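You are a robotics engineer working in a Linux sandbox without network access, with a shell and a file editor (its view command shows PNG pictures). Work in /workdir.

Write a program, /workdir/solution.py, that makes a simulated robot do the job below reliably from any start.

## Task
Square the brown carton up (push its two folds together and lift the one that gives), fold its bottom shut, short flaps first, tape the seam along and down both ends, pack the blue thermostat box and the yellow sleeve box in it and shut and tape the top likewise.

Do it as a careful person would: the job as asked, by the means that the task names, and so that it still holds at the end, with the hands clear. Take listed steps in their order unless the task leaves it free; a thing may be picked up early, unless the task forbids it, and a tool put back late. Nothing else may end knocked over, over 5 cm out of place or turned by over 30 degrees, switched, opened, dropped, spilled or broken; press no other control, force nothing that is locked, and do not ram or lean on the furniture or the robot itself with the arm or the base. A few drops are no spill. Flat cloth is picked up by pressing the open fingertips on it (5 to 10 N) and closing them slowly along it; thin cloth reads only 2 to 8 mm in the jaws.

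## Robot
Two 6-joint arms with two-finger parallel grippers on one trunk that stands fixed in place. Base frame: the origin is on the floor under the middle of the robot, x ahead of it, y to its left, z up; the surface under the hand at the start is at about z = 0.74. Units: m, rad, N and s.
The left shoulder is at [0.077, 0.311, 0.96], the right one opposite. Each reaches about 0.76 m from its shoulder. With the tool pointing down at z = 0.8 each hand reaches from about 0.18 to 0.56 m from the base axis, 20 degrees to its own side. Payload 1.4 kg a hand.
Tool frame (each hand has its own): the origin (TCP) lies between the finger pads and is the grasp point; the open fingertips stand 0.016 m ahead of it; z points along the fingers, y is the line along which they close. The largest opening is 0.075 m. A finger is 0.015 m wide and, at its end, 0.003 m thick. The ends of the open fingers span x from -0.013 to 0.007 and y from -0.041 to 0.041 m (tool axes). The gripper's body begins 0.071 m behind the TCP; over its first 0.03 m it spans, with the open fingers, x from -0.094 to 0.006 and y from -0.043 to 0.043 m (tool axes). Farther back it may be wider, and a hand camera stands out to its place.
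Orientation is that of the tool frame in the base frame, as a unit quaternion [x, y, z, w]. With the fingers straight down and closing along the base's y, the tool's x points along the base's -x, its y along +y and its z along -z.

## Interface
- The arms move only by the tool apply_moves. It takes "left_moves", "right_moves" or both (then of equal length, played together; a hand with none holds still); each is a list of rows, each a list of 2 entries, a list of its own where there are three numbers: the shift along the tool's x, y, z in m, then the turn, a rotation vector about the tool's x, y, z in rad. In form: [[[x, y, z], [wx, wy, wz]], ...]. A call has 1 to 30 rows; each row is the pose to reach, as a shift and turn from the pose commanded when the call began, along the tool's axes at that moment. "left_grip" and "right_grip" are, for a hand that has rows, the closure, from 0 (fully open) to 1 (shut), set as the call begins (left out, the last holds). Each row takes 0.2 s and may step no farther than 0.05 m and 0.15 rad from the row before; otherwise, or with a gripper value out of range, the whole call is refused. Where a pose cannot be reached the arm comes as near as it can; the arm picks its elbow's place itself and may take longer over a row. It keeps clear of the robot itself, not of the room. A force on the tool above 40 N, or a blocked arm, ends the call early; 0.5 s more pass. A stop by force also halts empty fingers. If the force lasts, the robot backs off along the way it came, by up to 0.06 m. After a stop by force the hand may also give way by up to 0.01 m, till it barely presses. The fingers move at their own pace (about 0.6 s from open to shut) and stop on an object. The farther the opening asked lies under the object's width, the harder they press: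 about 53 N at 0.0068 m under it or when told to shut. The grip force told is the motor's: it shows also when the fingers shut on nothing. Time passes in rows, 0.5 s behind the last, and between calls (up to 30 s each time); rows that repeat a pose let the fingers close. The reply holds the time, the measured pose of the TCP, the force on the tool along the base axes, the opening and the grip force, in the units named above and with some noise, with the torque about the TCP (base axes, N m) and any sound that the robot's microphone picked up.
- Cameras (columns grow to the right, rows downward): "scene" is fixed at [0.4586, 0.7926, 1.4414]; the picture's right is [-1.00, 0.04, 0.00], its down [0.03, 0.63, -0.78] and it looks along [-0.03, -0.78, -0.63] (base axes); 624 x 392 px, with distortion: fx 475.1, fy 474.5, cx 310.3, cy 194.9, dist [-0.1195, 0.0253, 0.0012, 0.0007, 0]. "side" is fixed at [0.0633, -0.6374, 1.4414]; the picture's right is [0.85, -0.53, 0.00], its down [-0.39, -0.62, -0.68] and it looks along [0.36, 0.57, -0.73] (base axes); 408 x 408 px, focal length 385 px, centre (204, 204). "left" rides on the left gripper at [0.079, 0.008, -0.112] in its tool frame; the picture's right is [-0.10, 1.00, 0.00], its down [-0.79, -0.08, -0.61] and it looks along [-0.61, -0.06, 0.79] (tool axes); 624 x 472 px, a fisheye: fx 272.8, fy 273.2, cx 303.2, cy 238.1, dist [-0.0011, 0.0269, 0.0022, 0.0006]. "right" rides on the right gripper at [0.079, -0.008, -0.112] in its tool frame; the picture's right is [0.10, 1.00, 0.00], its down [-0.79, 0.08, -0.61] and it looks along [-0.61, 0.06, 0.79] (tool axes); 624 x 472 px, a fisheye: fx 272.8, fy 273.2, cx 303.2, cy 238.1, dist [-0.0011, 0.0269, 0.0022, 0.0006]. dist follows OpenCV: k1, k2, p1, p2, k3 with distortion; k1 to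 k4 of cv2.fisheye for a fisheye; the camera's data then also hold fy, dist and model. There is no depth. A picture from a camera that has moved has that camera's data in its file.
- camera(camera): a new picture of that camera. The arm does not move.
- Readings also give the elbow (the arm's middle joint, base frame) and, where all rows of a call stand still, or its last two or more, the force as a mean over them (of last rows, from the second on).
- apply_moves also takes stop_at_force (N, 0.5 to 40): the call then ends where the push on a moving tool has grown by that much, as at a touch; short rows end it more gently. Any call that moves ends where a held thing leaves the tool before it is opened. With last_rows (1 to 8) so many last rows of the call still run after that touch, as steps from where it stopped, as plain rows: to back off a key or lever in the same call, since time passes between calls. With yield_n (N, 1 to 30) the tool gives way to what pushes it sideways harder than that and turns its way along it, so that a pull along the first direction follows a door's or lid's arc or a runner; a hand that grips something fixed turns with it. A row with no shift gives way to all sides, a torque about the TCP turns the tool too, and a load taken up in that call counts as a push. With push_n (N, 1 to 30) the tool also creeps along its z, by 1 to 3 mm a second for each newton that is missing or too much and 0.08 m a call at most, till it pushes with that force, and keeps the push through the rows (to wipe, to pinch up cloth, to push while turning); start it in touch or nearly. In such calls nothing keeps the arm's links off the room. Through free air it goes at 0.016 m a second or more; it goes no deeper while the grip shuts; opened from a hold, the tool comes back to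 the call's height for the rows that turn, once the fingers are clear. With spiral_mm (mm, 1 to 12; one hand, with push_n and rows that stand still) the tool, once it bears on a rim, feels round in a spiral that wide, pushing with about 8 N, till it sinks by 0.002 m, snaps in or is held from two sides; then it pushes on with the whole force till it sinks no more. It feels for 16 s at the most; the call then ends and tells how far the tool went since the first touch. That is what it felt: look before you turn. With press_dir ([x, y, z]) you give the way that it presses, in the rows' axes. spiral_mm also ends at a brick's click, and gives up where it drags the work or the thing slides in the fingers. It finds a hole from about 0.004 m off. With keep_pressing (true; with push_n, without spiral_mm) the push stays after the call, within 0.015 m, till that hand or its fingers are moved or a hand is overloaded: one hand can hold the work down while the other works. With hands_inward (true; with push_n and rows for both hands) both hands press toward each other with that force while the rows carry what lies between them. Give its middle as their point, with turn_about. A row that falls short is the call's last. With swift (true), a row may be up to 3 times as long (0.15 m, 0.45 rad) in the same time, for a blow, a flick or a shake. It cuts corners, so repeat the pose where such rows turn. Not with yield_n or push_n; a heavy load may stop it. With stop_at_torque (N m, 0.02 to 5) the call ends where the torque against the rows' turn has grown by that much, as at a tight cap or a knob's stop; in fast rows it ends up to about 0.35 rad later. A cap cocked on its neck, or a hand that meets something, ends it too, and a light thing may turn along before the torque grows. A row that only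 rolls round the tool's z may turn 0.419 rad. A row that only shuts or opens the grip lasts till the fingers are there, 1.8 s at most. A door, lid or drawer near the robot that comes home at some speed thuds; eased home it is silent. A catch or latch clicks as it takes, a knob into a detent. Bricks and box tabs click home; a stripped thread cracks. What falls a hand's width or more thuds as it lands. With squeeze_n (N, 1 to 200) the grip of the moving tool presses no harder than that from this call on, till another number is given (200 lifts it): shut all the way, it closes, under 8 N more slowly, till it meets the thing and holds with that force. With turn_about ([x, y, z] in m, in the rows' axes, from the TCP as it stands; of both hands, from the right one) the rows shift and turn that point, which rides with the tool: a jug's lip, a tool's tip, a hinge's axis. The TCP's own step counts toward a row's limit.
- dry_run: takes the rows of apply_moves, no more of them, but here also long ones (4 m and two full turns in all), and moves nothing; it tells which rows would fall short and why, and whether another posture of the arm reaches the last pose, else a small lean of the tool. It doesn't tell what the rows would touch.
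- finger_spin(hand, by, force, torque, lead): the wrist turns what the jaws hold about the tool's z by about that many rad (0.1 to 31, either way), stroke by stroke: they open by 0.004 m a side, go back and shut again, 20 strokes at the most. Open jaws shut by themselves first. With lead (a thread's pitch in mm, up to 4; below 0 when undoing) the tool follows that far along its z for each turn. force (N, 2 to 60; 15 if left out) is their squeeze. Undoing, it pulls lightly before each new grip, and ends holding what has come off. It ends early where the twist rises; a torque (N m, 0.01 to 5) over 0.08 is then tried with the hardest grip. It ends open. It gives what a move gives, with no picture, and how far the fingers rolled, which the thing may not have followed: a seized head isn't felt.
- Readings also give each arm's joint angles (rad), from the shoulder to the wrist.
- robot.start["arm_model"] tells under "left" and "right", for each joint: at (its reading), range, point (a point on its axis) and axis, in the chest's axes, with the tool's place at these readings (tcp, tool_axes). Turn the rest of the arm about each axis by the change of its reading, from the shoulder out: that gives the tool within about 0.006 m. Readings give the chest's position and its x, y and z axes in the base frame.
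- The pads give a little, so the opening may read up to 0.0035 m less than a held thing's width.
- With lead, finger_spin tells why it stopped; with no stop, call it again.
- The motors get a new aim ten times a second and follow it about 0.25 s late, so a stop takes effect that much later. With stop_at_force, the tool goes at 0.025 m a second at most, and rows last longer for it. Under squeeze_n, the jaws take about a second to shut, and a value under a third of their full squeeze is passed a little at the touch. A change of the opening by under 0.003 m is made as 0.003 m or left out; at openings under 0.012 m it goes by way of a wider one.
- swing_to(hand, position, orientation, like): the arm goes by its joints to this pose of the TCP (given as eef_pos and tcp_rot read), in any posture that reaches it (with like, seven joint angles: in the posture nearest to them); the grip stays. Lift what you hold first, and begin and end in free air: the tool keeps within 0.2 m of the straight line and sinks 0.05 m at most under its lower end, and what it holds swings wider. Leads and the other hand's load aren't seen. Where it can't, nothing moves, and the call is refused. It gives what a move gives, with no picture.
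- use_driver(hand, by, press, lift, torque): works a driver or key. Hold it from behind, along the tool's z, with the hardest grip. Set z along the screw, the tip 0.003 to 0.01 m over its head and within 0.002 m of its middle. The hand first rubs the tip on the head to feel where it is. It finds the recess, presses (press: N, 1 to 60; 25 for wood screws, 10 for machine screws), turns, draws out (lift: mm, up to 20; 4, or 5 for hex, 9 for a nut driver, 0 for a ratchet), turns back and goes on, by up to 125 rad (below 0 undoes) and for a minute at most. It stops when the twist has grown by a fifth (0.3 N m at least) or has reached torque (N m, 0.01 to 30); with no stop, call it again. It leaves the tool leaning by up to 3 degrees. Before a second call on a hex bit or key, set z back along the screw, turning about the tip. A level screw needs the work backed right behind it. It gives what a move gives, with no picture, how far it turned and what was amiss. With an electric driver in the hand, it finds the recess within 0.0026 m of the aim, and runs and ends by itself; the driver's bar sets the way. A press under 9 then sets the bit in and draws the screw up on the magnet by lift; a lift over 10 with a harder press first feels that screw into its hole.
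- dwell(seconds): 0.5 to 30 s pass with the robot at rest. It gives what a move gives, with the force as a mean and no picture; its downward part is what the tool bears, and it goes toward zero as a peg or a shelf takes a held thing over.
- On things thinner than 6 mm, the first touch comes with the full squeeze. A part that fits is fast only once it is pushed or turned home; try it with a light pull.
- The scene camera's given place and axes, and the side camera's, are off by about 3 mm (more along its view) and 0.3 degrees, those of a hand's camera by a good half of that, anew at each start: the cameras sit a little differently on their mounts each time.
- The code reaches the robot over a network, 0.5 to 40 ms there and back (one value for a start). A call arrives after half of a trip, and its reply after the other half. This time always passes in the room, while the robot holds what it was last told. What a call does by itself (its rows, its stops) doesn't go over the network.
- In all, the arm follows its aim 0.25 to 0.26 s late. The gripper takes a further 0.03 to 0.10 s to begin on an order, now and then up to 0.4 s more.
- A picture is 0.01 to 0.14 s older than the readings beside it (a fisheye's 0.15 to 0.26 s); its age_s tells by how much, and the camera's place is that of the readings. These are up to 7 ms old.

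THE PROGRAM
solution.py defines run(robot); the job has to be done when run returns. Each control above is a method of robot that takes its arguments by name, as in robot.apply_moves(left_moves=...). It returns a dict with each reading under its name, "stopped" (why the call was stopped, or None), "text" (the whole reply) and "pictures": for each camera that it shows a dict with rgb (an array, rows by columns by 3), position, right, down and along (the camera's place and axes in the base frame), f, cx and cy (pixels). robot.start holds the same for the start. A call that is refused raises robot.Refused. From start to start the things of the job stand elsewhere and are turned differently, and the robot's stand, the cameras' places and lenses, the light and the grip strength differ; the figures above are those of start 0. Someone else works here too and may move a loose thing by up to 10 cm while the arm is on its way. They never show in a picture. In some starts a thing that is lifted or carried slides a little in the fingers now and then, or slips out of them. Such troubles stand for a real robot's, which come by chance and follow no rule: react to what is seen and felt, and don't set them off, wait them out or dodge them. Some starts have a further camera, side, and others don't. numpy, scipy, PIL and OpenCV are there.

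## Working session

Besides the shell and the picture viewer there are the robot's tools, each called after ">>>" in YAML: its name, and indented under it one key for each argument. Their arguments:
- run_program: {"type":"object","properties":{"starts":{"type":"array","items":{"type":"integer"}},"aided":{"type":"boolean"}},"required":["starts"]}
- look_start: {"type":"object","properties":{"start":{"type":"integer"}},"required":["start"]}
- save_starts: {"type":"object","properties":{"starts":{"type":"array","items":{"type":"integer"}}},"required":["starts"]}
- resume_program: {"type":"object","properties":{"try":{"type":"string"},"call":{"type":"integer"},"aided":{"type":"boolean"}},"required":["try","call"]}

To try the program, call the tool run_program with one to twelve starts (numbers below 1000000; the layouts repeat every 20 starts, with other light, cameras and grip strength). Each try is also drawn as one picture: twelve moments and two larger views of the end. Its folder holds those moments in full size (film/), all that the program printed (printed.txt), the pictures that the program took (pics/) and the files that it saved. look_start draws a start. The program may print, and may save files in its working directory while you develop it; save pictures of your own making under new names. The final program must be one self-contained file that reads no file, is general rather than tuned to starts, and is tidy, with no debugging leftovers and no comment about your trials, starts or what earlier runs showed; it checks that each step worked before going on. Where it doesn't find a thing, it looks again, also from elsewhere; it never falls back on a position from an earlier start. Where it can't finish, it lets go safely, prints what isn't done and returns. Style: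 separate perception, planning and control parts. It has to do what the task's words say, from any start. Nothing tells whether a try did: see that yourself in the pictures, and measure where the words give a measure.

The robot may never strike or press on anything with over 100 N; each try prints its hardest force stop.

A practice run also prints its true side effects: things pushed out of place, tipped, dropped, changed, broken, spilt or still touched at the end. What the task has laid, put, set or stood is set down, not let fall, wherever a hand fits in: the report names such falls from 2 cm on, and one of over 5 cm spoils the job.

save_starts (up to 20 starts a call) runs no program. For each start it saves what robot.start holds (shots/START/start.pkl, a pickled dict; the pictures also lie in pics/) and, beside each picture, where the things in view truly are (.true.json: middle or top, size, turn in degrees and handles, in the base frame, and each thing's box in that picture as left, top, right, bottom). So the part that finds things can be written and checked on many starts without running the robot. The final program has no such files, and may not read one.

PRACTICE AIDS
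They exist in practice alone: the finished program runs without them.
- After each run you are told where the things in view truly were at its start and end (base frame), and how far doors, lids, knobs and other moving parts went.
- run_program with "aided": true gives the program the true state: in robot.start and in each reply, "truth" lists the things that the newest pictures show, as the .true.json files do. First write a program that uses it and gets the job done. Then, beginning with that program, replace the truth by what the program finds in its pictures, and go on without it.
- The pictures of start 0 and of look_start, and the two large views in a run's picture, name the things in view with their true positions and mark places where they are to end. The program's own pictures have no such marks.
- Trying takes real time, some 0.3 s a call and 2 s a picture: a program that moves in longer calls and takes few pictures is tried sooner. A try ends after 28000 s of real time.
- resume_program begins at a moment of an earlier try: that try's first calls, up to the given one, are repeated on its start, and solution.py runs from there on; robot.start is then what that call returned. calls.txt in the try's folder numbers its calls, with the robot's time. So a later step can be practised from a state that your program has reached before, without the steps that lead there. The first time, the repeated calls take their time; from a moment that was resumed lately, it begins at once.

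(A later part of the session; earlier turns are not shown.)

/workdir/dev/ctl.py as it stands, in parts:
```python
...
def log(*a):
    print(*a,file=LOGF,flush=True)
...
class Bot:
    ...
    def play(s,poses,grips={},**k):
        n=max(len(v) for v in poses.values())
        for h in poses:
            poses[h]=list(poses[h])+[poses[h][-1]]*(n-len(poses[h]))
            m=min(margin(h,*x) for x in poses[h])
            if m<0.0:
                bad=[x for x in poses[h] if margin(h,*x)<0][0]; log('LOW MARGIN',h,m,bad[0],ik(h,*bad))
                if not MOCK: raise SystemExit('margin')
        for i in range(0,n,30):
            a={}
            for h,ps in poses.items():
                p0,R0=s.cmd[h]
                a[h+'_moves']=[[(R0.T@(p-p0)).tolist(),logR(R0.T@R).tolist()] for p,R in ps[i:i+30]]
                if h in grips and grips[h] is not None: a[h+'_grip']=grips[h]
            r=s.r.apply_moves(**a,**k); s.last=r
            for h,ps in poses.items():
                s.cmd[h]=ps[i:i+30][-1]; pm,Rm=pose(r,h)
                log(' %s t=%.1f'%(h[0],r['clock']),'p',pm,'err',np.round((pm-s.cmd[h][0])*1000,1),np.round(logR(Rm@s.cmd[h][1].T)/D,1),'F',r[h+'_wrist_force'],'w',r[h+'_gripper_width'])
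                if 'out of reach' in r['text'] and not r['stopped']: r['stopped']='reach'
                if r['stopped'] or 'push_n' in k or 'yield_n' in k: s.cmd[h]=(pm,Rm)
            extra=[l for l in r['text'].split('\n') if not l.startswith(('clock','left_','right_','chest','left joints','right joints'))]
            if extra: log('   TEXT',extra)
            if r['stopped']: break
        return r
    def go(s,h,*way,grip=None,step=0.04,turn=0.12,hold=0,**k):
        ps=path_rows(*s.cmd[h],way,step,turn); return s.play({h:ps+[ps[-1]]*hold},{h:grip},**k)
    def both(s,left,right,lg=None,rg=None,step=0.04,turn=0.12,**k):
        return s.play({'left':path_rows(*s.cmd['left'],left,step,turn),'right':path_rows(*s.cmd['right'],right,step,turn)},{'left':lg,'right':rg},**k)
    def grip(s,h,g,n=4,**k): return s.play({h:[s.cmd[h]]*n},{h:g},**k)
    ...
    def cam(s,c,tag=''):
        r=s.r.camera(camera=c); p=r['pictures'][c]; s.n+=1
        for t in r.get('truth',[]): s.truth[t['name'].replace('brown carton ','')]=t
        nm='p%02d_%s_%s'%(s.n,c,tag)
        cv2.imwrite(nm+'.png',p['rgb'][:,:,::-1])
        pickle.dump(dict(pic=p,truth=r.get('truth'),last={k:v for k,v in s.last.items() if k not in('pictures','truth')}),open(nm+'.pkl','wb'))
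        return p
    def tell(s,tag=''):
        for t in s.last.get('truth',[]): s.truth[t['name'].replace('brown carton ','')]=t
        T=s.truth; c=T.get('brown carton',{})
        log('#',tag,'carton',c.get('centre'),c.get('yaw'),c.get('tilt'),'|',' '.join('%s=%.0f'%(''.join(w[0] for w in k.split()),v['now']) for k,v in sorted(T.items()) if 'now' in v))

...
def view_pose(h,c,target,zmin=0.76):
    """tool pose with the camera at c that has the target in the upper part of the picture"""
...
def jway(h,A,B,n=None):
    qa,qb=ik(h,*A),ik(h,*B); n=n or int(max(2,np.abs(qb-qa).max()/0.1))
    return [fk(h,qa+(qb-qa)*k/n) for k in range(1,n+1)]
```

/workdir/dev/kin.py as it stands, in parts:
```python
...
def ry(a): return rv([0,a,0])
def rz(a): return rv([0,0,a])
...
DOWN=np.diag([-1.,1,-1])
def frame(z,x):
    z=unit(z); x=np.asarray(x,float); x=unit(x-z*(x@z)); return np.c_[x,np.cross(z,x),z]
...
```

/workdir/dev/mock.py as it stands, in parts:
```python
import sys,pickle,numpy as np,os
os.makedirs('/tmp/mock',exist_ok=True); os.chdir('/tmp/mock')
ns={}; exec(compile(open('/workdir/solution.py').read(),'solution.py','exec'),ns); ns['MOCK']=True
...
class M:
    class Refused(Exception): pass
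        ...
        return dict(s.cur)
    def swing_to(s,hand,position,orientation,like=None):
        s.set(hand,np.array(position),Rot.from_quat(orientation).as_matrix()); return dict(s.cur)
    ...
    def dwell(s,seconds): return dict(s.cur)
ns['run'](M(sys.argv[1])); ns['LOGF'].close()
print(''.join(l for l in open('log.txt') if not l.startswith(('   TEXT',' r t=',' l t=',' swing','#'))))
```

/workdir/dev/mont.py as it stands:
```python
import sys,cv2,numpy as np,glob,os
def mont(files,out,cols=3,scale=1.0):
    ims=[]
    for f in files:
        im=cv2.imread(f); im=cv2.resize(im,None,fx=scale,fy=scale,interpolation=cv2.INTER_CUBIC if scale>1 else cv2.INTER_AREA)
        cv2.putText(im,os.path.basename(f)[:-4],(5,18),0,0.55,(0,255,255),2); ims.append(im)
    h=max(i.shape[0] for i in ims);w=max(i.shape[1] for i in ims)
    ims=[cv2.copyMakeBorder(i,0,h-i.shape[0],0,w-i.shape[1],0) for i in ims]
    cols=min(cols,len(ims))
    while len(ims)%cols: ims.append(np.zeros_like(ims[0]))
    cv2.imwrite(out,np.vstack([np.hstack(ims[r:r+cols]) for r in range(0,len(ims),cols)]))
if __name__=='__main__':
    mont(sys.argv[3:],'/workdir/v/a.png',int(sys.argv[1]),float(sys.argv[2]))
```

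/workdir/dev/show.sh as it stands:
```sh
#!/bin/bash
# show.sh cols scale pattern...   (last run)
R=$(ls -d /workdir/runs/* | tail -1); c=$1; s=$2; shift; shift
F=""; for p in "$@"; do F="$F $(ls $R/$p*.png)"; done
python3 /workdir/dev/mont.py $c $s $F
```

View /workdir/v/a.png

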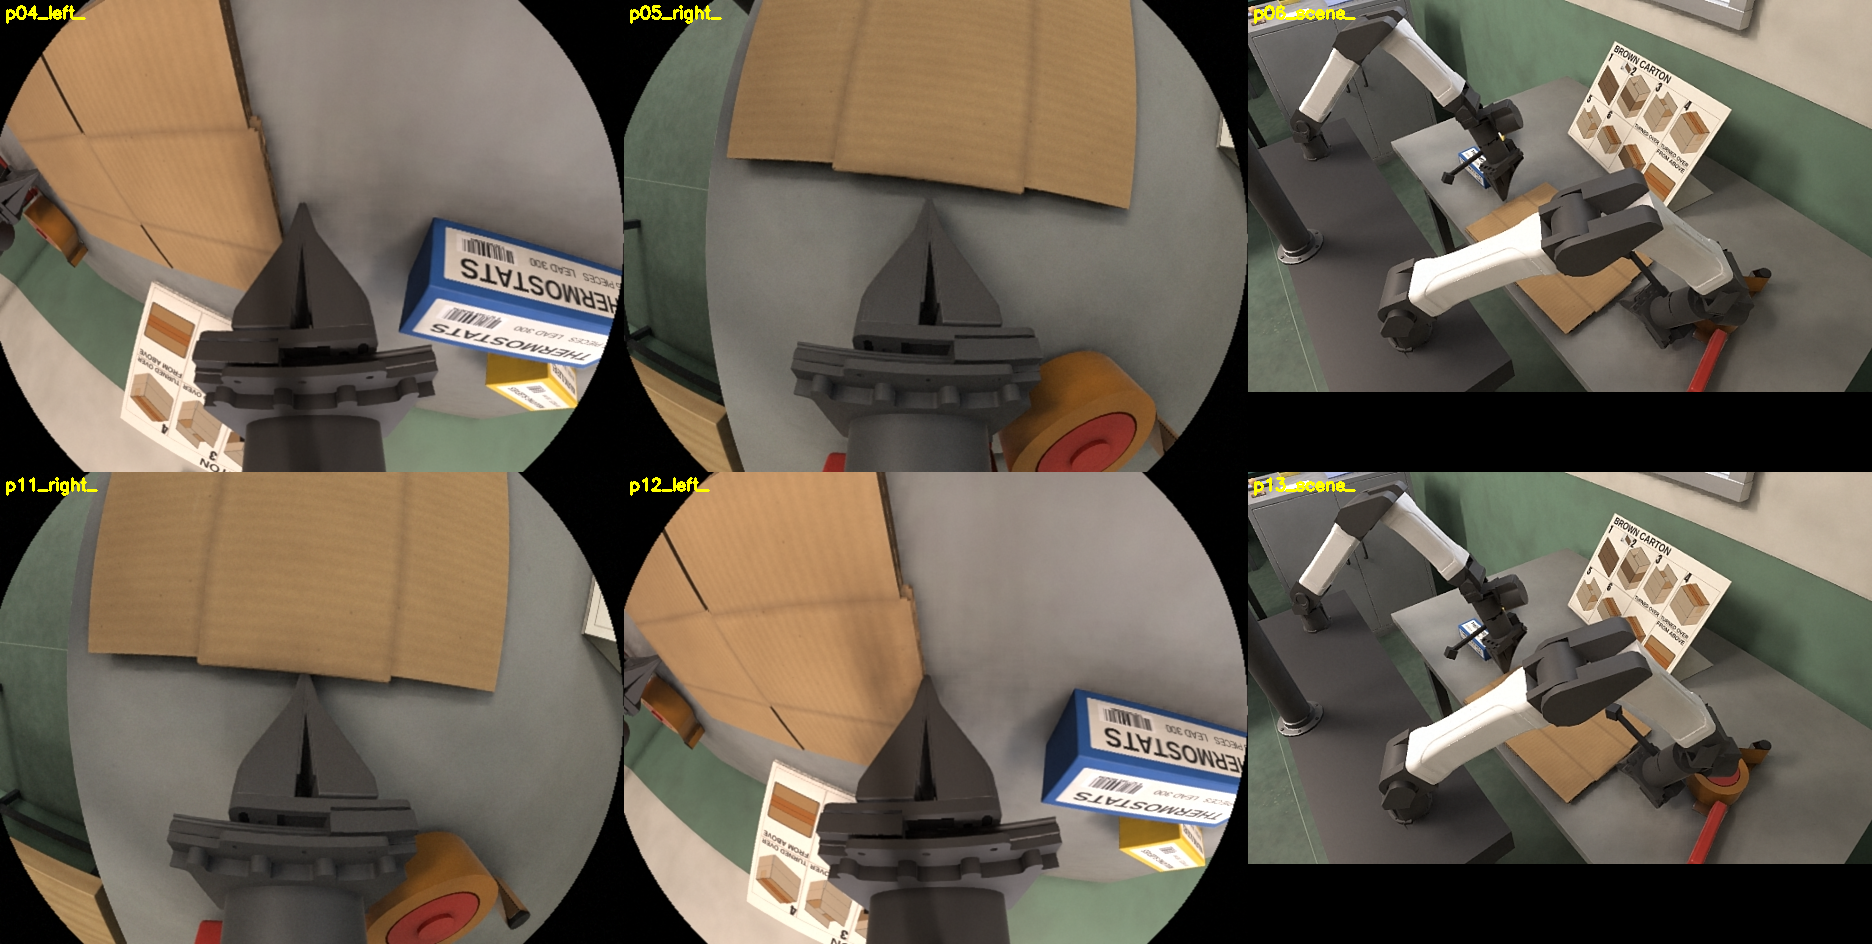

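```bash
cd /workdir/dev; df -h /workdir | tail -1; cat > rec.py <<'EOF'

import pickle as _pk, os as _os, zlib as _z
class _Rec:
    """practice only: records replies, replays them up to the resumed call"""
    def __init__(s,robot):
        s._r=robot; s.Refused=robot.Refused; s.k=0; _os.makedirs('rec',exist_ok=True)
        if RESUME:
            s.start=s._load(0)[2]
        else:
            s.start=robot.start; s._save(0,('start',{},robot.start))
    def _save(s,k,x): open('rec/%04d.pkl'%k,'wb').write(_pk.dumps(x))
    def _load(s,k):
        f='/workdir/runs/%s/rec/%04d.pkl'%(RESUME[0],k)
        try: _os.link(f,'rec/%04d.pkl'%k)
        except OSError: open('rec/%04d.pkl'%k,'wb').write(open(f,'rb').read())
        return _pk.load(open(f,'rb'))
    def __getattr__(s,name):
        def call(**a):
            s.k+=1
            if RESUME and s.k<=RESUME[1]:
                n,a0,r=s._load(s.k)
                if n!=name: raise SystemExit('replay mismatch at %d: %s %s'%(s.k,n,name))
                for key in a:
                    if key.endswith('_moves') and (key not in a0 or np.abs(np.array(a[key][-1])-np.array(a0[key][-1])).max()>2e-3):
                        print('replay differs at',s.k,key)
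                if s.k==RESUME[1]: log('======== live from call',s.k)
                if isinstance(r,str): raise s.Refused(r)
                return r
            try: r=getattr(s._r,name)(**a)
            except s.Refused as e:
                s._save(s.k,(name,a,str(e))); raise
            s._save(s.k,(name,a,r)); return r
        return call
_run=run
def run(robot):
    global REC
    REC=_Rec(robot)
    try: _run(REC)
    except SystemExit as e: print('exit:',e)
EOF
cat > mk.sh <<'EOF'
#!/bin/bash
# mk.sh exp.py [try call]
cd /workdir/dev
( cat kin.py ctl.py $1; if [ -n "$2" ]; then echo "RESUME=('$2',$3)"; else echo "RESUME=None"; fi; cat rec.py ) > ../solution.py
EOF
chmod +x mk.sh
python3 - <<'EOF'
s=open('ctl.py').read()
s=s.replace("log(' %s t=%.1f'%(h[0],r['clock'])","log(' %s [%d] t=%.1f'%(h[0],REC.k,r['clock'])")
s=s.replace("if extra: log('   TEXT',extra)","if extra: log('   TEXT',str(extra)[:150])")
s=s.replace("log('#',tag,","log('# [%d]'%REC.k,tag,")
open('ctl.py','w').write(s)
s=open('mock.py').read()
s=s.replace("ns['run'](M(sys.argv[1]))","ns['run'](M(sys.argv[1]))").replace("' r t=',' l t='","' r [',' l ['")
s=s.replace("os.makedirs('/tmp/mock'","os.system('rm -rf /tmp/mock'); os.makedirs('/tmp/mock'")
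s=s.replace("ns['run'](M(sys.argv[1]))","""m=M(sys.argv[1])
if ns['RESUME']:
    for k in range(ns['RESUME'][1]+1):
        r=pickle.load(open('/workdir/runs/%s/rec/%04d.pkl'%(ns['RESUME'][0],k),'rb'))[2]
        if isinstance(r,dict): m.cur.update({a:v for a,v in r.items() if a not in('pictures','text','stopped')})
ns['run'](m)""")
open('mock.py','w').write(s)
EOF
cat > lg.sh <<'EOF'
#!/bin/bash
R=$(ls -d /workdir/runs/* | tail -1); echo $R; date; if grep -q "======== live" $R/log.txt; then sed -n '/======== live/,$p' $R/log.txt; else cat $R/log.txt; fi | grep -E "${1:-.}" | cut -c1-200; tail -5 $R/printed.txt | cut -c1-300
EOF
cat > exp3.py <<'EOF'
def run(robot):
    b=Bot(robot); b.cam('scene'); T=b.truth; c=T['brown carton']
    C=np.array(c['centre']); C[2]=0.74; Q=rz((c['yaw']+90)*D)
    W=lambda x,y,z: C+Q@[x,y,z]
    RL=Q@frame([0.2,-0.35,-1],[-1,0,0]); RR=Q@frame([0,0.5,-1],[0,1,0])
    tip=lambda P,R: (P-R@[0.005,0,0.016],R)
    b.both(jway('left',b.cmd['left'],tip(W(0,0.125,0.15),RL)),jway('right',b.cmd['right'],tip(W(0,-0.28,0.15),RR)),1,1)
    b.both([tip(W(0,0.125,0.03),RL)],[tip(W(0,-0.28,0.03),RR)])
    b.go('left',tip(W(0,0.125,-0.02),RL),stop_at_force=8)
    b.go('right',tip(W(0,-0.28,-0.02),RR),stop_at_force=8)
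    zl=(b.cmd['left'][0]+RL@[0.005,0,0.016])[2]-0.74; zr=(b.cmd['right'][0]+RR@[0.005,0,0.016])[2]-0.74; log(zl,zr)
    b.both([tip(W(0,0.105,zl+0.001),RL)],[tip(W(0,-0.255,zr+0.001),RR)],step=0.005); b.cam('right'); b.tell()
    for a in (5,10,20,35,50,70,90,105):
        b.go('right',tip(W(0,-0.105-0.15*np.cos(a*D),zr+0.145*np.sin(a*D)),RR),step=0.01); b.cam('side'); b.tell(a)
    b.cam('left');b.cam('right')
    b.go('right',tip(W(0,-0.17,zr+0.15),RR),step=0.01); b.cam('side'); b.tell('rel')
    robot.dwell(seconds=5); b.cam('side'); b.tell('rel')
EOF
./mk.sh exp3.py; python3 mock.py 19
```

```text
/dev/vda        252G  1.6G   80G   2% /
-0.020000000000000018 -0.020000000000000018
```

>>> run_program:
  starts: [19]
  aided: true

```text
start 19: the program ran to its end; ended at 31 s after 29 calls; force stops 0; side effects: carton right is still touched; picture: runs/005_start19/film.png
truly, at the start (base frame, m): brown carton middle [0.4, -0.152, 0.742], turned -87.0 degrees; blue thermostat box middle [0.406, 0.105, 0.76], turned -89.0 degrees; brown carton inside top [0.356, -0.154, 0.818], turned -87.0 degrees; yellow sleeve box middle [0.52, 0.207, 0.76], turned -124.0 degrees; brown carton left bottom flap middle [0.314, -0.127, 0.748], turned to 0.0 degrees (shut 90.0, open 0.0); brown carton front bottom flap middle [0.312, -0.157, 0.742], turned to 0.0 degrees (shut 90.0, open 0.0); brown carton left wall middle [0.399, -0.122, 0.748], turned to 2.0 degrees (shut 90.0, open 0.0); brown carton back bottom flap middle [0.32, -0.306, 0.751], turned to 0.0 degrees (shut 90.0, open 0.0); brown carton left top flap middle [0.484, -0.118, 0.748], turned to 0.0 degrees (shut 90.0, open 0.0); brown carton back wall middle [0.408, -0.302, 0.751],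 turned to 178.0 degrees (shut 90.0, open 0.0); brown carton front top flap middle [0.489, -0.147, 0.742], turned to 0.0 degrees (shut 90.0, open 0.0); brown carton right bottom flap middle [0.325, -0.336, 0.744], turned to -0.0 degrees (shut 90.0, open 0.0); brown carton right wall middle [0.41, -0.332, 0.744], turned to 2.0 degrees (shut 90.0, open 0.0); brown carton back top flap middle [0.497, -0.297, 0.751], turned to 0.0 degrees (shut 90.0, open 0.0)
truly, at the end (base frame, m): brown carton middle [0.387, -0.197, 0.742], turned -93.0 degrees; blue thermostat box middle [0.406, 0.105, 0.76], turned -89.0 degrees; yellow sleeve box middle [0.52, 0.207, 0.76], turned -124.0 degrees; brown carton left wall middle [0.392, -0.092, 0.819], turned to 88.5 degrees (shut 90.0, open 0.0); brown carton right wall middle [0.381, -0.305, 0.819], turned to 88.5 degrees (shut 90.0, open 0.0); brown carton right top flap middle [0.466, -0.31, 0.818], turned to -0.0 degrees (shut 90.0, open 0.0); brown carton left bottom flap middle [0.308, -0.087, 0.819], turned to -0.0 degrees (shut 90.0, open 0.0); brown carton left top flap middle [0.477, -0.097, 0.819], turned to 1.4 degrees (shut 90.0, open 0.0); brown carton back wall middle [0.386, -0.2, 0.895], turned to 91.5 degrees (shut 90.0, open 0.0); brown carton back top flap middle [0.475, -0.205, 0.895], turned to 0.0 degrees (shut 90.0, open 0.0); brown carton right bottom flap middle [0.296, -0.301, 0.818], turned to -0.0 degrees (shut 90.0, open 0.0); brown carton back bottom flap middle [0.298, -0.196, 0.895], turned to -0.0 degrees (shut 90.0, open 0.0); brown carton front bottom flap middle [0.298, -0.192, 0.743], turned to 1.2 degrees (shut 90.0, open 0.0); red tape gun middle [0.515, -0.572, 0.769], turned 17.0 degrees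; leaflet middle [0.773, -0.123, 0.873], turned -98.0 degrees
truly, parts that move: brown carton left bottom flap turns from 90 (shut) to 0 (open) degrees: 0 at the start, 0 to 0 on the way, -0 at the end; brown carton front bottom flap turns from 90 (shut) to 0 (open) degrees: 0 at the start, 0 to 1.2 on the way, 1.2 at the end; brown carton left wall turns from 90 (shut) to 0 (open) degrees: 2 at the start, 2 to 130.7 on the way, 88.5 at the end; brown carton back bottom flap turns from 90 (shut) to 0 (open) degrees: 0 at the start, 0 to 0 on the way, -0 at the end; brown carton left top flap turns from 90 (shut) to 0 (open) degrees: 0 at the start, 0 to 4.9 on the way, 1.4 at the end; brown carton back wall turns from 90 (shut) to 0 (open) degrees: 178 at the start, 49.3 to 178 on the way, 91.5 at the end; brown carton front top flap turns from 90 (shut) to 0 (open) degrees: 0 at the start, 0 to 0 on the way, 0 at the end; brown carton right bottom flap turns from 90 (shut) to 0 (open) degrees: -0 at the start, -0 to -0 on the way, -0 at the end
```

```bash
cd /workdir/dev; ./lg.sh; ./show.sh 4 0.8 p03 p05 p07 p09 p10 p11 p12 p14
```

```text
/workdir/runs/005_start19
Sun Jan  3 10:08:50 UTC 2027
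 l [2] t=5.0 p [ 0.3955 -0.018   0.9051] err [ 0.4  3.6 -0.6] [ 0.4 -0.1 -0.3] F [-5.6, 4.4, -1.1] w 0.0
 r [2] t=5.0 p [ 0.4164 -0.448   0.9002] err [ 1.1 -4.8 -1.9] [-0.6 -0.7  0.3] F [-6.2, 5.1, -0.7] w 0.0
 l [3] t=6.1 p [ 0.3962 -0.0213  0.786 ] err [1.1 0.3 0.3] [ 0.1 -0.3 -0.1] F [-0.9, 0.3, 2.7] w 0.0
 r [3] t=6.1 p [ 0.415  -0.4436  0.7828] err [-0.3 -0.4  0.7] [-0.3 -0.   0.2] F [-0.8, -0.3, 1.5] w 0.0
 l [4] t=8.5 p [ 0.3953 -0.0215  0.7536] err [ 0.2  0.1 17.9] [-0.4  0.2 -0.2] F [2.1, 0.0, 0.4] w 0.0
   TEXT ["stopped in row 2 (left hand): the force on the tool changed by as much as was asked; the commanded pose now lies on the row's line, as far along as 
 r [5] t=10.6 p [ 0.4141 -0.4427  0.7547] err [-1.2  0.5 22.6] [0.2 0.4 0.1] F [4.0, -4.3, -0.7] w 0.0
   TEXT ["stopped in row 2 (right hand): the force on the tool changed by as much as was asked; the commanded pose now lies on the row's line, as far along as
-0.0021150523281956435 0.002625232921501186
 l [6] t=12.1 p [ 0.3955 -0.0352  0.7554] err [-0.7  6.3  0.8] [ 1.3  0.4 -0.2] F [-3.7, 9.2, 7.8] w 0.0
 r [6] t=12.1 p [ 0.4179 -0.4276  0.755 ] err [ 3.9 -9.3 -0.7] [-1.7 -1.3  0.3] F [2.9, -10.1, 4.8] w 0.0
# [7]  carton [0.401, -0.149, 0.742] -87.0 0 | bbf=0 btf=0 bw=178 fbf=0 ftf=0 lbf=0 ltf=0 lw=2 rbf=-0 rw=2
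 r [8] t=13.1 p [ 0.4181 -0.4278  0.7609] err [  4.2 -10.1  -6.4] [-2.4 -1.4  0.7] F [4.4, -6.9, -4.6] w 0.0
# [9] 5 carton [0.401, -0.149, 0.742] -87.0 0 | bbf=0 btf=0 bw=178 fbf=0 ftf=0 lbf=0 ltf=0 lw=2 rbf=-0 rw=2
 r [10] t=14.0 p [ 0.4186 -0.4259  0.7739] err [ 4.8 -9.9 -6. ] [-3.  -1.6  0.5] F [3.1, -6.4, -2.0] w 0.0
# [11] 10 carton [0.403, -0.148, 0.746] -85.0 2 | bbf=0 btf=0 bw=178 fbf=0 ftf=0 lbf=0 ltf=0 lw=2 rbf=-0 rw=2
 r [12] t=15.2 p [ 0.4202 -0.4226  0.7973] err [  6.7 -13.4  -7. ] [-3.9 -2.2  0.5] F [1.9, -9.6, -0.9] w 0.0
# [13] 20 carton [0.404, -0.148, 0.753] -85.0 6 | bbf=0 btf=0 bw=178 fbf=0 ftf=0 lbf=0 ltf=0 lw=2 rbf=-0 rw=2
 r [14] t=16.5 p [ 0.4226 -0.4148  0.8256] err [ 10.1 -23.6 -12.3] [-6.8 -3.2  0.5] F [3.7, -14.1, 0.1] w 0.0
# [15] 35 carton [0.404, -0.147, 0.757] -85.0 9 | bbf=0 btf=0 bw=174 fbf=0 ftf=0 lbf=0 ltf=0 lw=6 rbf=-0 rw=6
 r [16] t=17.8 p [ 0.4172 -0.3818  0.8582] err [  6.1 -17.   -7.6] [-5.1 -2.1  0.4] F [3.5, -12.5, 5.7] w 0.0
# [17] 50 carton [0.404, -0.15, 0.742] -85.0 0 | bbf=-0 btf=0 bw=136 fbf=0 ftf=0 lbf=-0 ltf=0 lw=44 rbf=-0 rw=44
 r [18] t=19.6 p [ 0.4132 -0.3162  0.8979] err [4.4 3.5 6.9] [ 1.9 -1.6 -0.6] F [5.5, -7.7, 9.3] w 0.0
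# [19] 70 carton [0.404, -0.15, 0.743] -85.0 1 | bbf=-0 btf=0 bw=105 fbf=0 ftf=0 lbf=-0 ltf=0 lw=75 rbf=-0 rw=75
 r [20] t=21.3 p [ 0.4067 -0.2661  0.9043] err [0.6 2.4 4.6] [ 1.  -0.5 -0.2] F [0.4, -6.2, 8.2] w 0.0
# [21] 90 carton [0.404, -0.175, 0.744] -87.0 1 | bbf=-0 btf=0 bw=77 fbf=0 ftf=0 lbf=-0 ltf=5 lw=103 rbf=-0 rw=103
 r [22] t=22.6 p [ 0.4037 -0.2417  0.8869] err [ -0.4 -12.   -7.9] [-4.1 -0.   0.4] F [3.3, -10.3, 1.7] w 0.0
# [23] 105 carton [0.387, -0.208, 0.754] -94.0 6 | bbf=-0 btf=0 bw=49 fbf=1 ftf=0 lbf=-0 ltf=1 lw=131 rbf=-0 rw=131
 r [26] t=25.4 p [ 0.4107 -0.3328  0.9044] err [ 1.2  0.6 -0.3] [-0.3 -0.4 -0.2] F [-5.9, 3.9, -0.6] w 0.0
# [27] rel carton [0.387, -0.208, 0.754] -94.0 6 | bbf=-0 btf=0 bw=92 fbf=1 ftf=0 lbf=-0 ltf=1 lw=88 rbf=-0 rtf=-0 rw=88
# [29] rel carton [0.387, -0.208, 0.754] -94.0 6 | bbf=-0 btf=0 bw=92 fbf=1 ftf=0 lbf=-0 ltf=1 lw=88 rbf=-0 rtf=-0 rw=88
```

View /workdir/v/a.png

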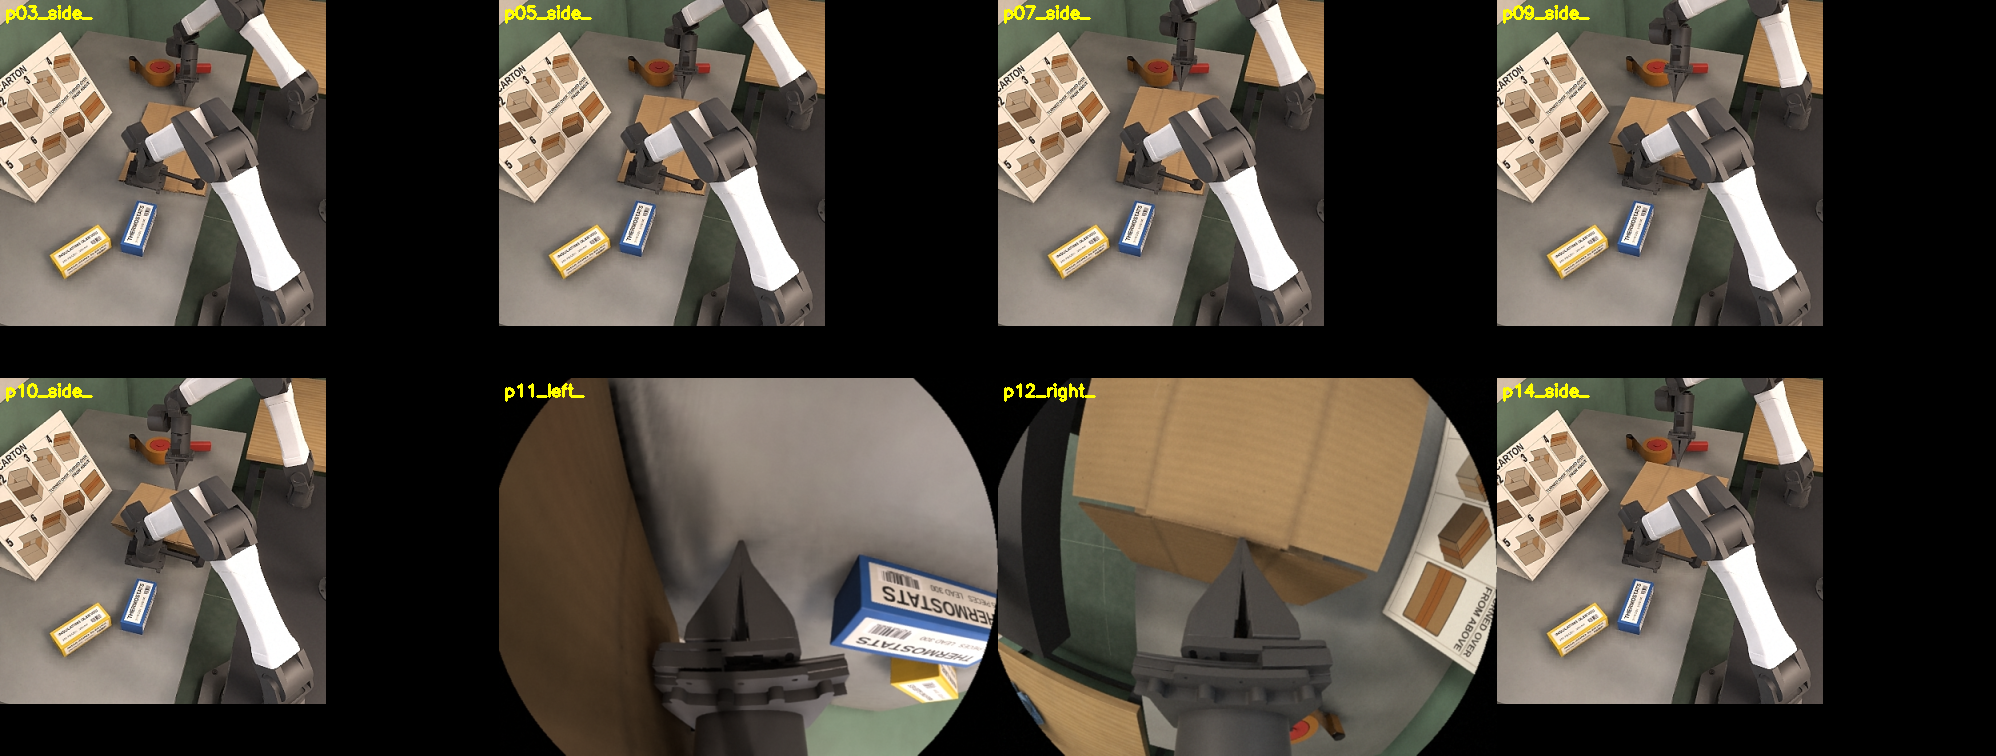

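```bash
cd /workdir/dev; cat > cam.py <<'EOF'
import cv2
def cam_axes(pic): return np.array([pic['right'],pic['down'],pic['along']],float)
def project(pic,P):
    c=(np.asarray(P,float)-pic['position'])@cam_axes(pic).T
    k=pic.get('dist'); model=pic.get('model')
    if model=='fisheye':
        r=np.hypot(c[...,0],c[...,1])+1e-12; t=np.arctan2(r,c[...,2]); t2=t*t
        s=t*(1+t2*(k[0]+t2*(k[1]+t2*(k[2]+t2*k[3]))))/r; x,y=c[...,0]*s,c[...,1]*s
    else:
        z=np.maximum(c[...,2],1e-3); x,y=c[...,0]/z,c[...,1]/z
        if k is not None:
            r2=np.minimum(x*x+y*y,1.2); g=1+r2*(k[0]+r2*(k[1]+r2*k[4]))
            x,y=x*g+2*k[2]*x*y+k[3]*(r2+2*x*x),y*g+k[2]*(r2+2*y*y)+2*k[3]*x*y
    return np.stack([pic['cx']+pic['f']*x,pic['cy']+pic.get('fy',pic['f'])*y],-1)
def rays(pic,uv):
    uv=np.asarray(uv,float); x=(uv[...,0]-pic['cx'])/pic['f']; y=(uv[...,1]-pic['cy'])/pic.get('fy',pic['f']); k=pic.get('dist')
    if pic.get('model')=='fisheye':
        d=np.hypot(x,y)+1e-12; t=d.copy()
        for _ in range(8): t2=t*t; t=d/(1+t2*(k[0]+t2*(k[1]+t2*(k[2]+t2*k[3]))))
        c=np.stack([x/d*np.sin(t),y/d*np.sin(t),np.cos(t)],-1)
    else:
        a,b=x,y
        if k is not None:
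            for _ in range(10):
                r2=a*a+b*b; g=1+r2*(k[0]+r2*(k[1]+r2*k[4]))
                a,b=(x-2*k[2]*a*b-k[3]*(r2+2*a*a))/g,(y-k[2]*(r2+2*b*b)-2*k[3]*a*b)/g
        c=np.stack([a,b,np.ones_like(a)],-1); c/=np.linalg.norm(c,axis=-1,keepdims=True)
    return c@cam_axes(pic)
def on_plane(pic,uv,z):
    d=rays(pic,uv); return pic['position']+d*((z-pic['position'][2])/d[...,2])[...,None]
def topview(pic,z,x0,x1,y0,y1,res):
    X,Y=np.meshgrid(np.arange(x1,x0,-res),np.arange(y1,y0,-res),indexing='ij')
    uv=project(pic,np.stack([X,Y,np.full_like(X,z)],-1)).astype(np.float32)
    return cv2.remap(pic['rgb'],uv[...,0],uv[...,1],cv2.INTER_LINEAR)
EOF
cat > t.py <<'EOF'
exec(open('kin.py').read()); exec(open('cam.py').read())
import pickle
ims=[]
for i in range(20):
    s=pickle.load(open(f'../shots/{i}/start.pkl','rb')); P=s['pictures']
    c='scene' if P['scene']['position'][1]>0 else 'side'
    im=topview(P[c],0.74,0.0,1.0,-0.95,0.65,0.004)[:,:,::-1].copy()
    for x in np.arange(0.1,1,0.1): 
        for y in np.arange(-0.9,0.65,0.1): cv2.circle(im,(int((0.65-y)/0.004),int((1-x)/0.004)),1 if abs(y)>0.01 else 2,(0,0,255) if abs(x-0.5)>0.01 else (255,0,0),-1)
    cv2.putText(im,str(i),(5,25),0,0.8,(0,255,255),2); ims.append(im)
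cv2.imwrite('../v/a.png',np.vstack([np.hstack(ims[r:r+4]) for r in range(0,20,4)]))
EOF
python3 t.py
```

```text
(no output)
```

View /workdir/v/a.png

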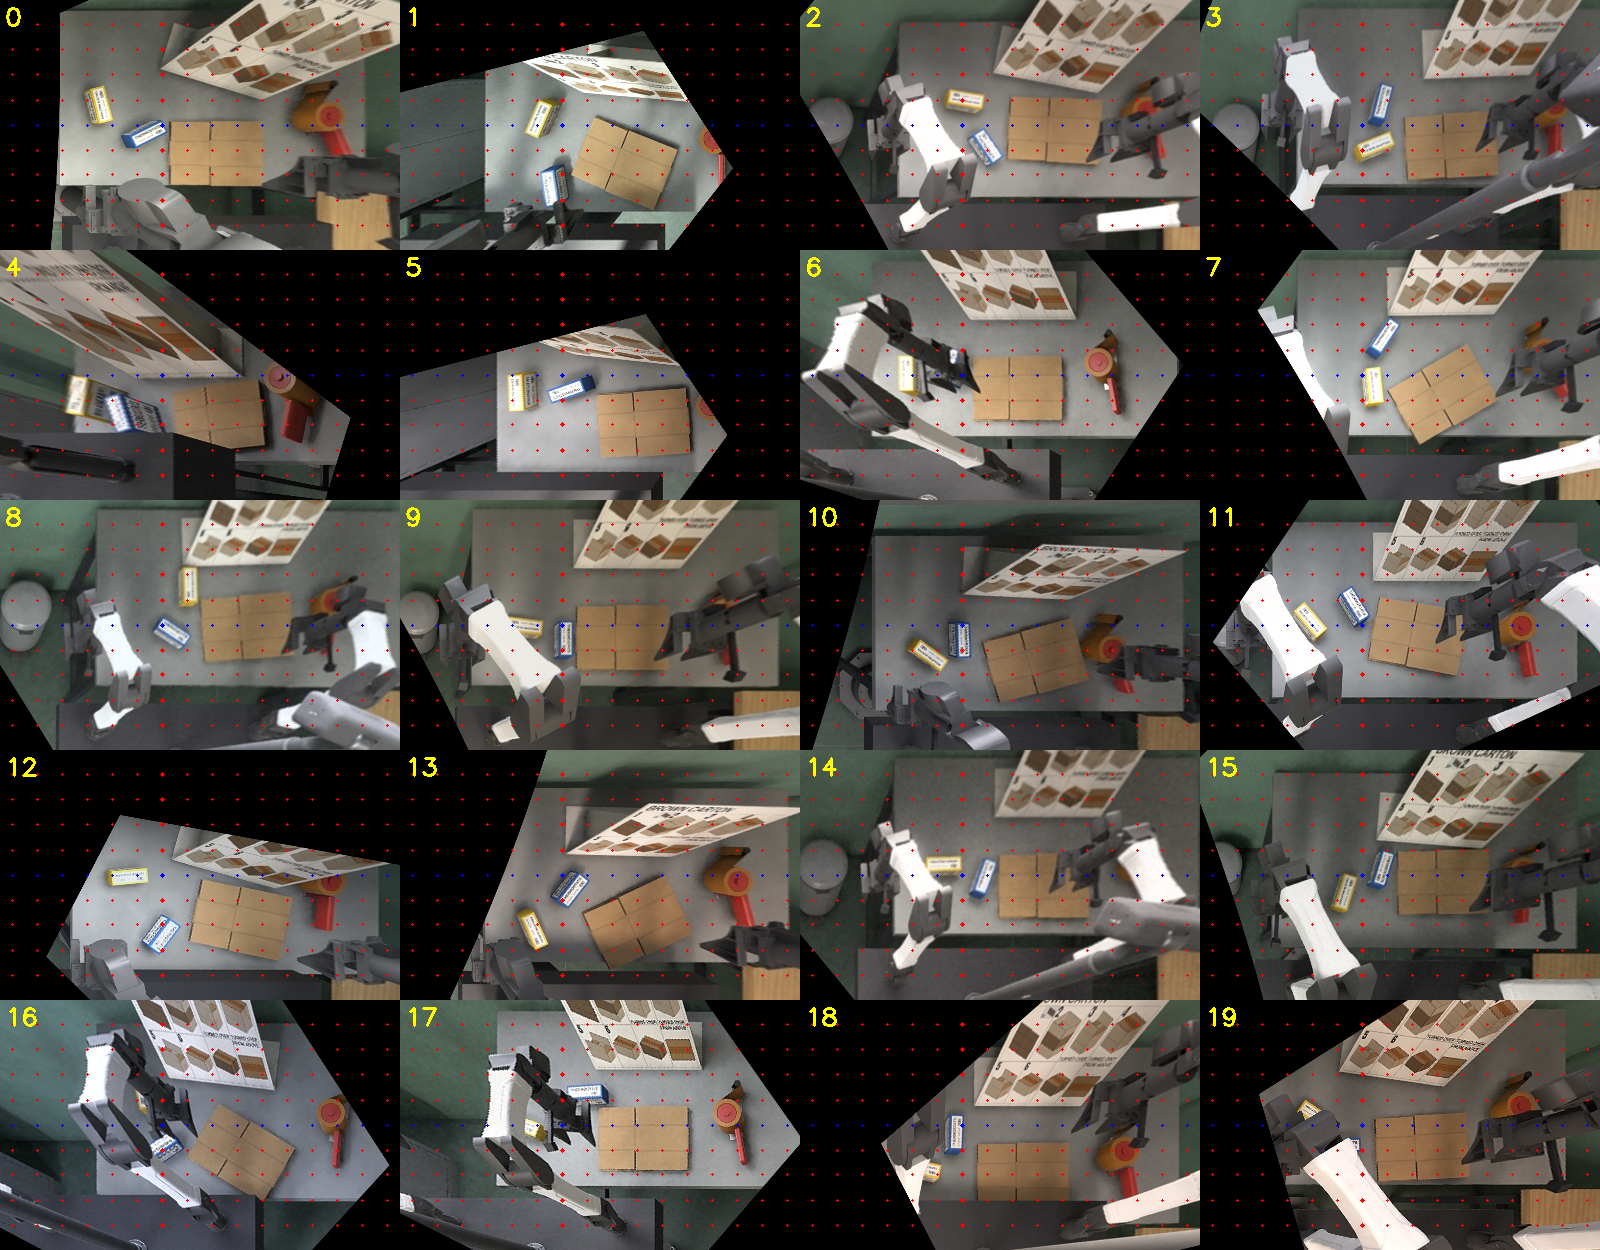

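```bash
cd /workdir/dev; cat > t.py <<'EOF'
exec(open('kin.py').read()); exec(open('cam.py').read())
import pickle,json
def gunview(pic,c,yaw,z):
    X,Y=np.meshgrid(np.arange(-0.18,0.18,0.0005),np.arange(0.09,-0.09,-0.0005))
    P=np.stack([X,Y,0*X],-1)@rz(yaw*D).T+[c[0],c[1],z]
    uv=project(pic,P).astype(np.float32)
    im=cv2.remap(pic['rgb'],uv[...,0],uv[...,1],cv2.INTER_CUBIC)[:,:,::-1].copy()
    im=np.clip(im*1.3,0,255).astype(np.uint8)
    for x in np.arange(-0.16,0.17,0.02):
        for y in np.arange(-0.08,0.09,0.02): cv2.circle(im,(int(round((x+0.18)/0.0005)),int(round((0.09-y)/0.0005))),3 if abs(x)<1e-6 or abs(y)<1e-6 else 1,(255,255,0),-1)
    return im
ims=[]
for i,c,g in [(10,'side',([0.386,-0.523],19)),(12,'scene',([0.454,-0.584],-5)),(13,'side',([0.463,-0.631],15))]:
    s=pickle.load(open(f'../shots/{i}/start.pkl','rb'))
    ims.append(np.hstack([gunview(s['pictures'][c],*g,z) for z in (0.795,0.743)]))
cv2.imwrite('../v/a.png',np.vstack(ims))
EOF
python3 t.py
```

```text
(no output)
```

View /workdir/v/a.png

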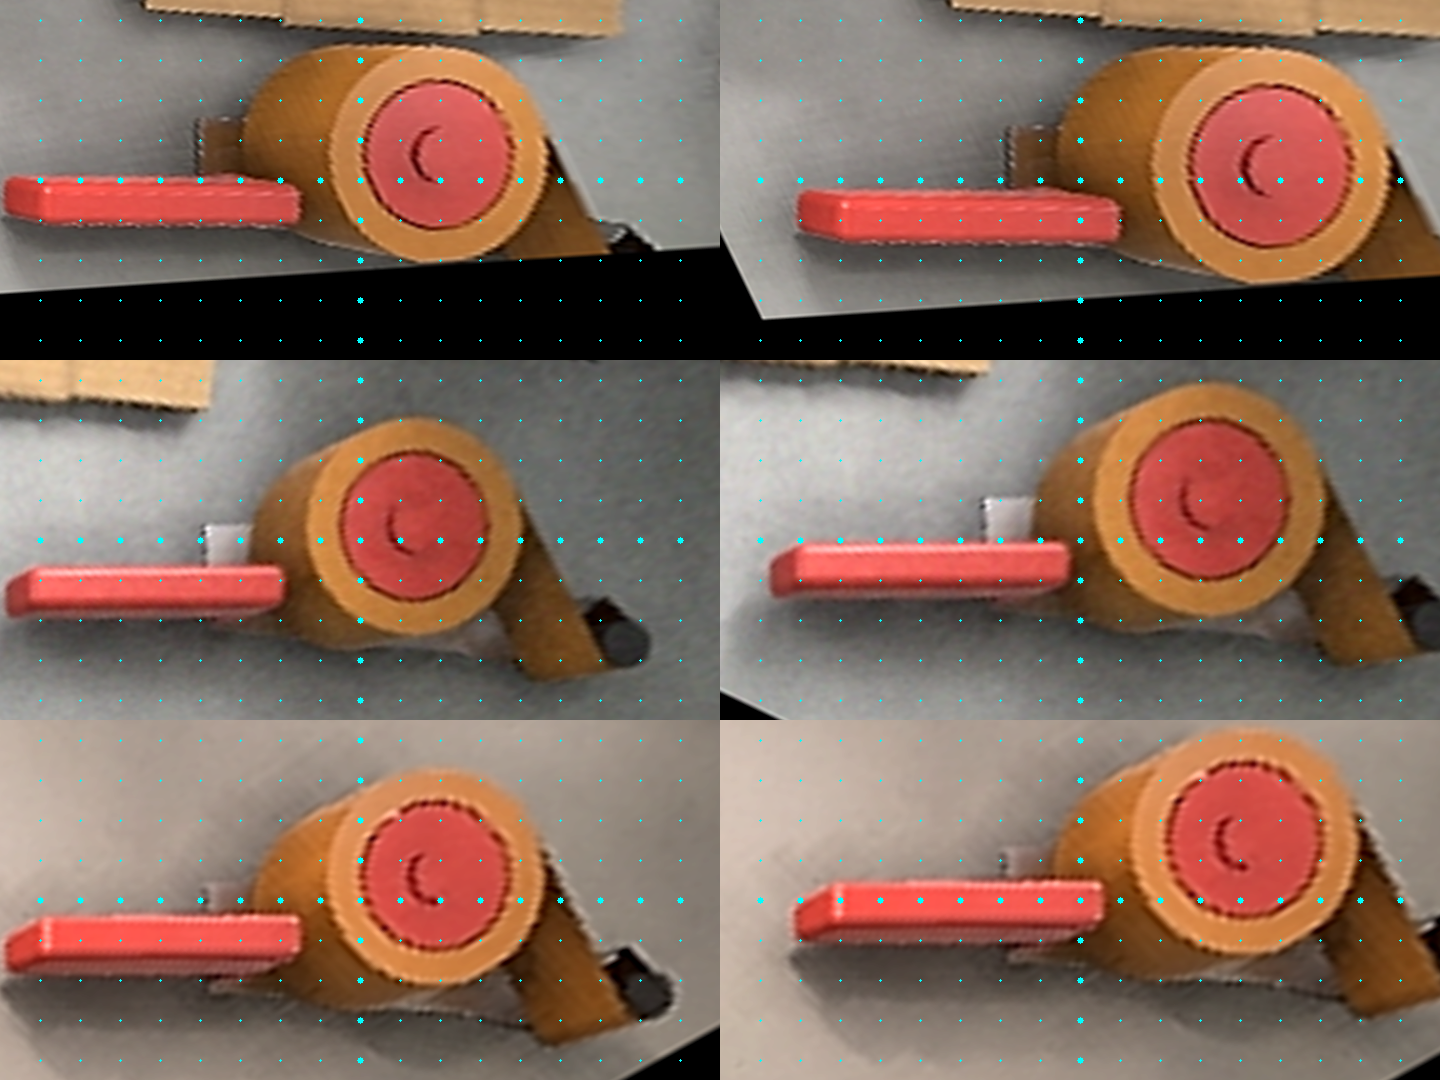

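```bash
cd /workdir/dev; cat > exp4.py <<'EOF'
def run(robot):
    b=Bot(robot)
    Gc=np.array([0.515,-0.572,0.769]); Gq=rz(17*D)
    R=Gq@ry(-30*D)@DOWN; p=Gc+Gq@[-0.062,-0.017,-0.002]
    b.go('right',*jway('right',b.cmd['right'],(p+[0,0,0.1]-0.03*R[:,2],R))); b.cam('right','pre')
    b.go('right',(p-0.05*R[:,2],R),step=0.02);b.cam('right','pre')
    b.go('right',(p,R),step=0.02); b.cam('right','open')
    b.grip('right',1,6); b.cam('right','shut')
    b.go('right',(p+[0,0,0.1],R),step=0.02); b.cam('right','lift'); log(b.truth['red tape gun'])
    tp=Gq.T@(p-Gc)-[0.1415,-0.05,0]; tR=Gq.T@R
    G=lambda roller,Q: (np.array(roller)+Q@tp,Q@tR)
    b.go('right',G([0.5,-0.1,0.92],rz(60*D)),step=0.03); b.cam('right','show'); b.cam('scene'); log(b.truth['red tape gun'])
    N=np.array([0.5,-0.1,0.92])
    for c in ([0,0.03,0.13],[-0.08,0.09,0.06],[0.04,0.12,0.08]):
        P=view_pose('left',N+c,N,0.8)
        b.go('left',*jway('left',b.cmd['left'],([0.4,0.15,1.0],frame([0.3,-0.3,-1],[-1,0,0]))))
        b.go('left',*jway('left',b.cmd['left'],P)); b.cam('left','nose')
EOF
./mk.sh exp4.py; python3 mock.py 19 2>&1 | tail -3; sed -i "s/log(b.truth\['red tape gun'\])/log(b.truth.get('red tape gun'))/g" exp4.py; ./mk.sh exp4.py; python3 mock.py 19
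```

```text
    b.go('right',(p+[0,0,0.1],R),step=0.02); b.cam('right','lift'); log(b.truth['red tape gun'])
                                                                        ~~~~~~~^^^^^^^^^^^^^^^^
KeyError: 'red tape gun'
None
None
view 0.1875
view 0.2
view 0.2
```

>>> run_program:
  starts: [19]
  aided: true

```text
start 19: the program ran to its end; ended at 53 s after 25 calls; force stops 0; side effects: tape gun is still touched; picture: runs/006_start19/film.png
truly, at the start (base frame, m): brown carton middle [0.4, -0.152, 0.742], turned -87.0 degrees; blue thermostat box middle [0.406, 0.105, 0.76], turned -89.0 degrees; brown carton inside top [0.356, -0.154, 0.818], turned -87.0 degrees; yellow sleeve box middle [0.52, 0.207, 0.76], turned -124.0 degrees; brown carton left bottom flap middle [0.314, -0.127, 0.748], turned to 0.0 degrees (shut 90.0, open 0.0); brown carton front bottom flap middle [0.312, -0.157, 0.742], turned to 0.0 degrees (shut 90.0, open 0.0); brown carton left wall middle [0.399, -0.122, 0.748], turned to 2.0 degrees (shut 90.0, open 0.0); brown carton back bottom flap middle [0.32, -0.306, 0.751], turned to 0.0 degrees (shut 90.0, open 0.0); brown carton left top flap middle [0.484, -0.118, 0.748], turned to 0.0 degrees (shut 90.0, open 0.0); brown carton back wall middle [0.408, -0.302, 0.751], turned to 178.0 degrees (shut 90.0, open 0.0); brown carton front top flap middle [0.489, -0.147, 0.742], turned to 0.0 degrees (shut 90.0, open 0.0); brown carton right bottom flap middle [0.325, -0.336, 0.744], turned to -0.0 degrees (shut 90.0, open 0.0); brown carton right wall middle [0.41, -0.332, 0.744], turned to 2.0 degrees (shut 90.0, open 0.0); brown carton back top flap middle [0.497, -0.297, 0.751], turned to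 0.0 degrees (shut 90.0, open 0.0)
truly, at the end (base frame, m): brown carton middle [0.4, -0.152, 0.742], turned -87.0 degrees; blue thermostat box middle [0.406, 0.105, 0.76], turned -89.0 degrees; brown carton inside top [0.356, -0.154, 0.818], turned -87.0 degrees; yellow sleeve box middle [0.52, 0.207, 0.76], turned -124.0 degrees; red tape gun middle [0.379, -0.212, 0.912], turned 61.0 degrees; brown carton back wall middle [0.408, -0.302, 0.751], turned to 178.0 degrees (shut 90.0, open 0.0); brown carton back bottom flap middle [0.32, -0.306, 0.751], turned to 0.0 degrees (shut 90.0, open 0.0); brown carton right wall middle [0.41, -0.332, 0.744], turned to 2.0 degrees (shut 90.0, open 0.0); brown carton right bottom flap middle [0.325, -0.336, 0.744], turned to -0.0 degrees (shut 90.0, open 0.0); brown carton back top flap middle [0.497, -0.297, 0.751], turned to 0.0 degrees (shut 90.0, open 0.0); brown carton front bottom flap middle [0.312, -0.157, 0.742], turned to 0.0 degrees (shut 90.0, open 0.0); brown carton left wall middle [0.399, -0.122, 0.748], turned to 2.0 degrees (shut 90.0, open 0.0); brown carton left bottom flap middle [0.314, -0.127, 0.748], turned to 0.0 degrees (shut 90.0, open 0.0); brown carton front top flap middle [0.489, -0.147, 0.742], turned to 0.0 degrees (shut 90.0, open 0.0); brown carton left top flap middle [0.484, -0.118, 0.748], turned to 0.0 degrees (shut 90.0, open 0.0); leaflet middle [0.773, -0.123, 0.873], turned -98.0 degrees
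truly, parts that move: brown carton left bottom flap turns from 90 (shut) to 0 (open) degrees: 0 at the start, 0 to 0 on the way, 0 at the end; brown carton front bottom flap turns from 90 (shut) to 0 (open) degrees: 0 at the start, 0 to 0 on the way, 0 at the end; brown carton left wall turns from 90 (shut) to 0 (open) degrees: 2 at the start, 2 to 2 on the way, 2 at the end; brown carton back bottom flap turns from 90 (shut) to 0 (open) degrees: 0 at the start, 0 to 0 on the way, 0 at the end; brown carton left top flap turns from 90 (shut) to 0 (open) degrees: 0 at the start, 0 to 0 on the way, 0 at the end; brown carton back wall turns from 90 (shut) to 0 (open) degrees: 178 at the start, 178 to 178 on the way, 178 at the end; brown carton front top flap turns from 90 (shut) to 0 (open) degrees: 0 at the start, 0 to 0 on the way, 0 at the end; brown carton right bottom flap turns from 90 (shut) to 0 (open) degrees: -0 at the start, -0 to -0 on the way, -0 at the end
```

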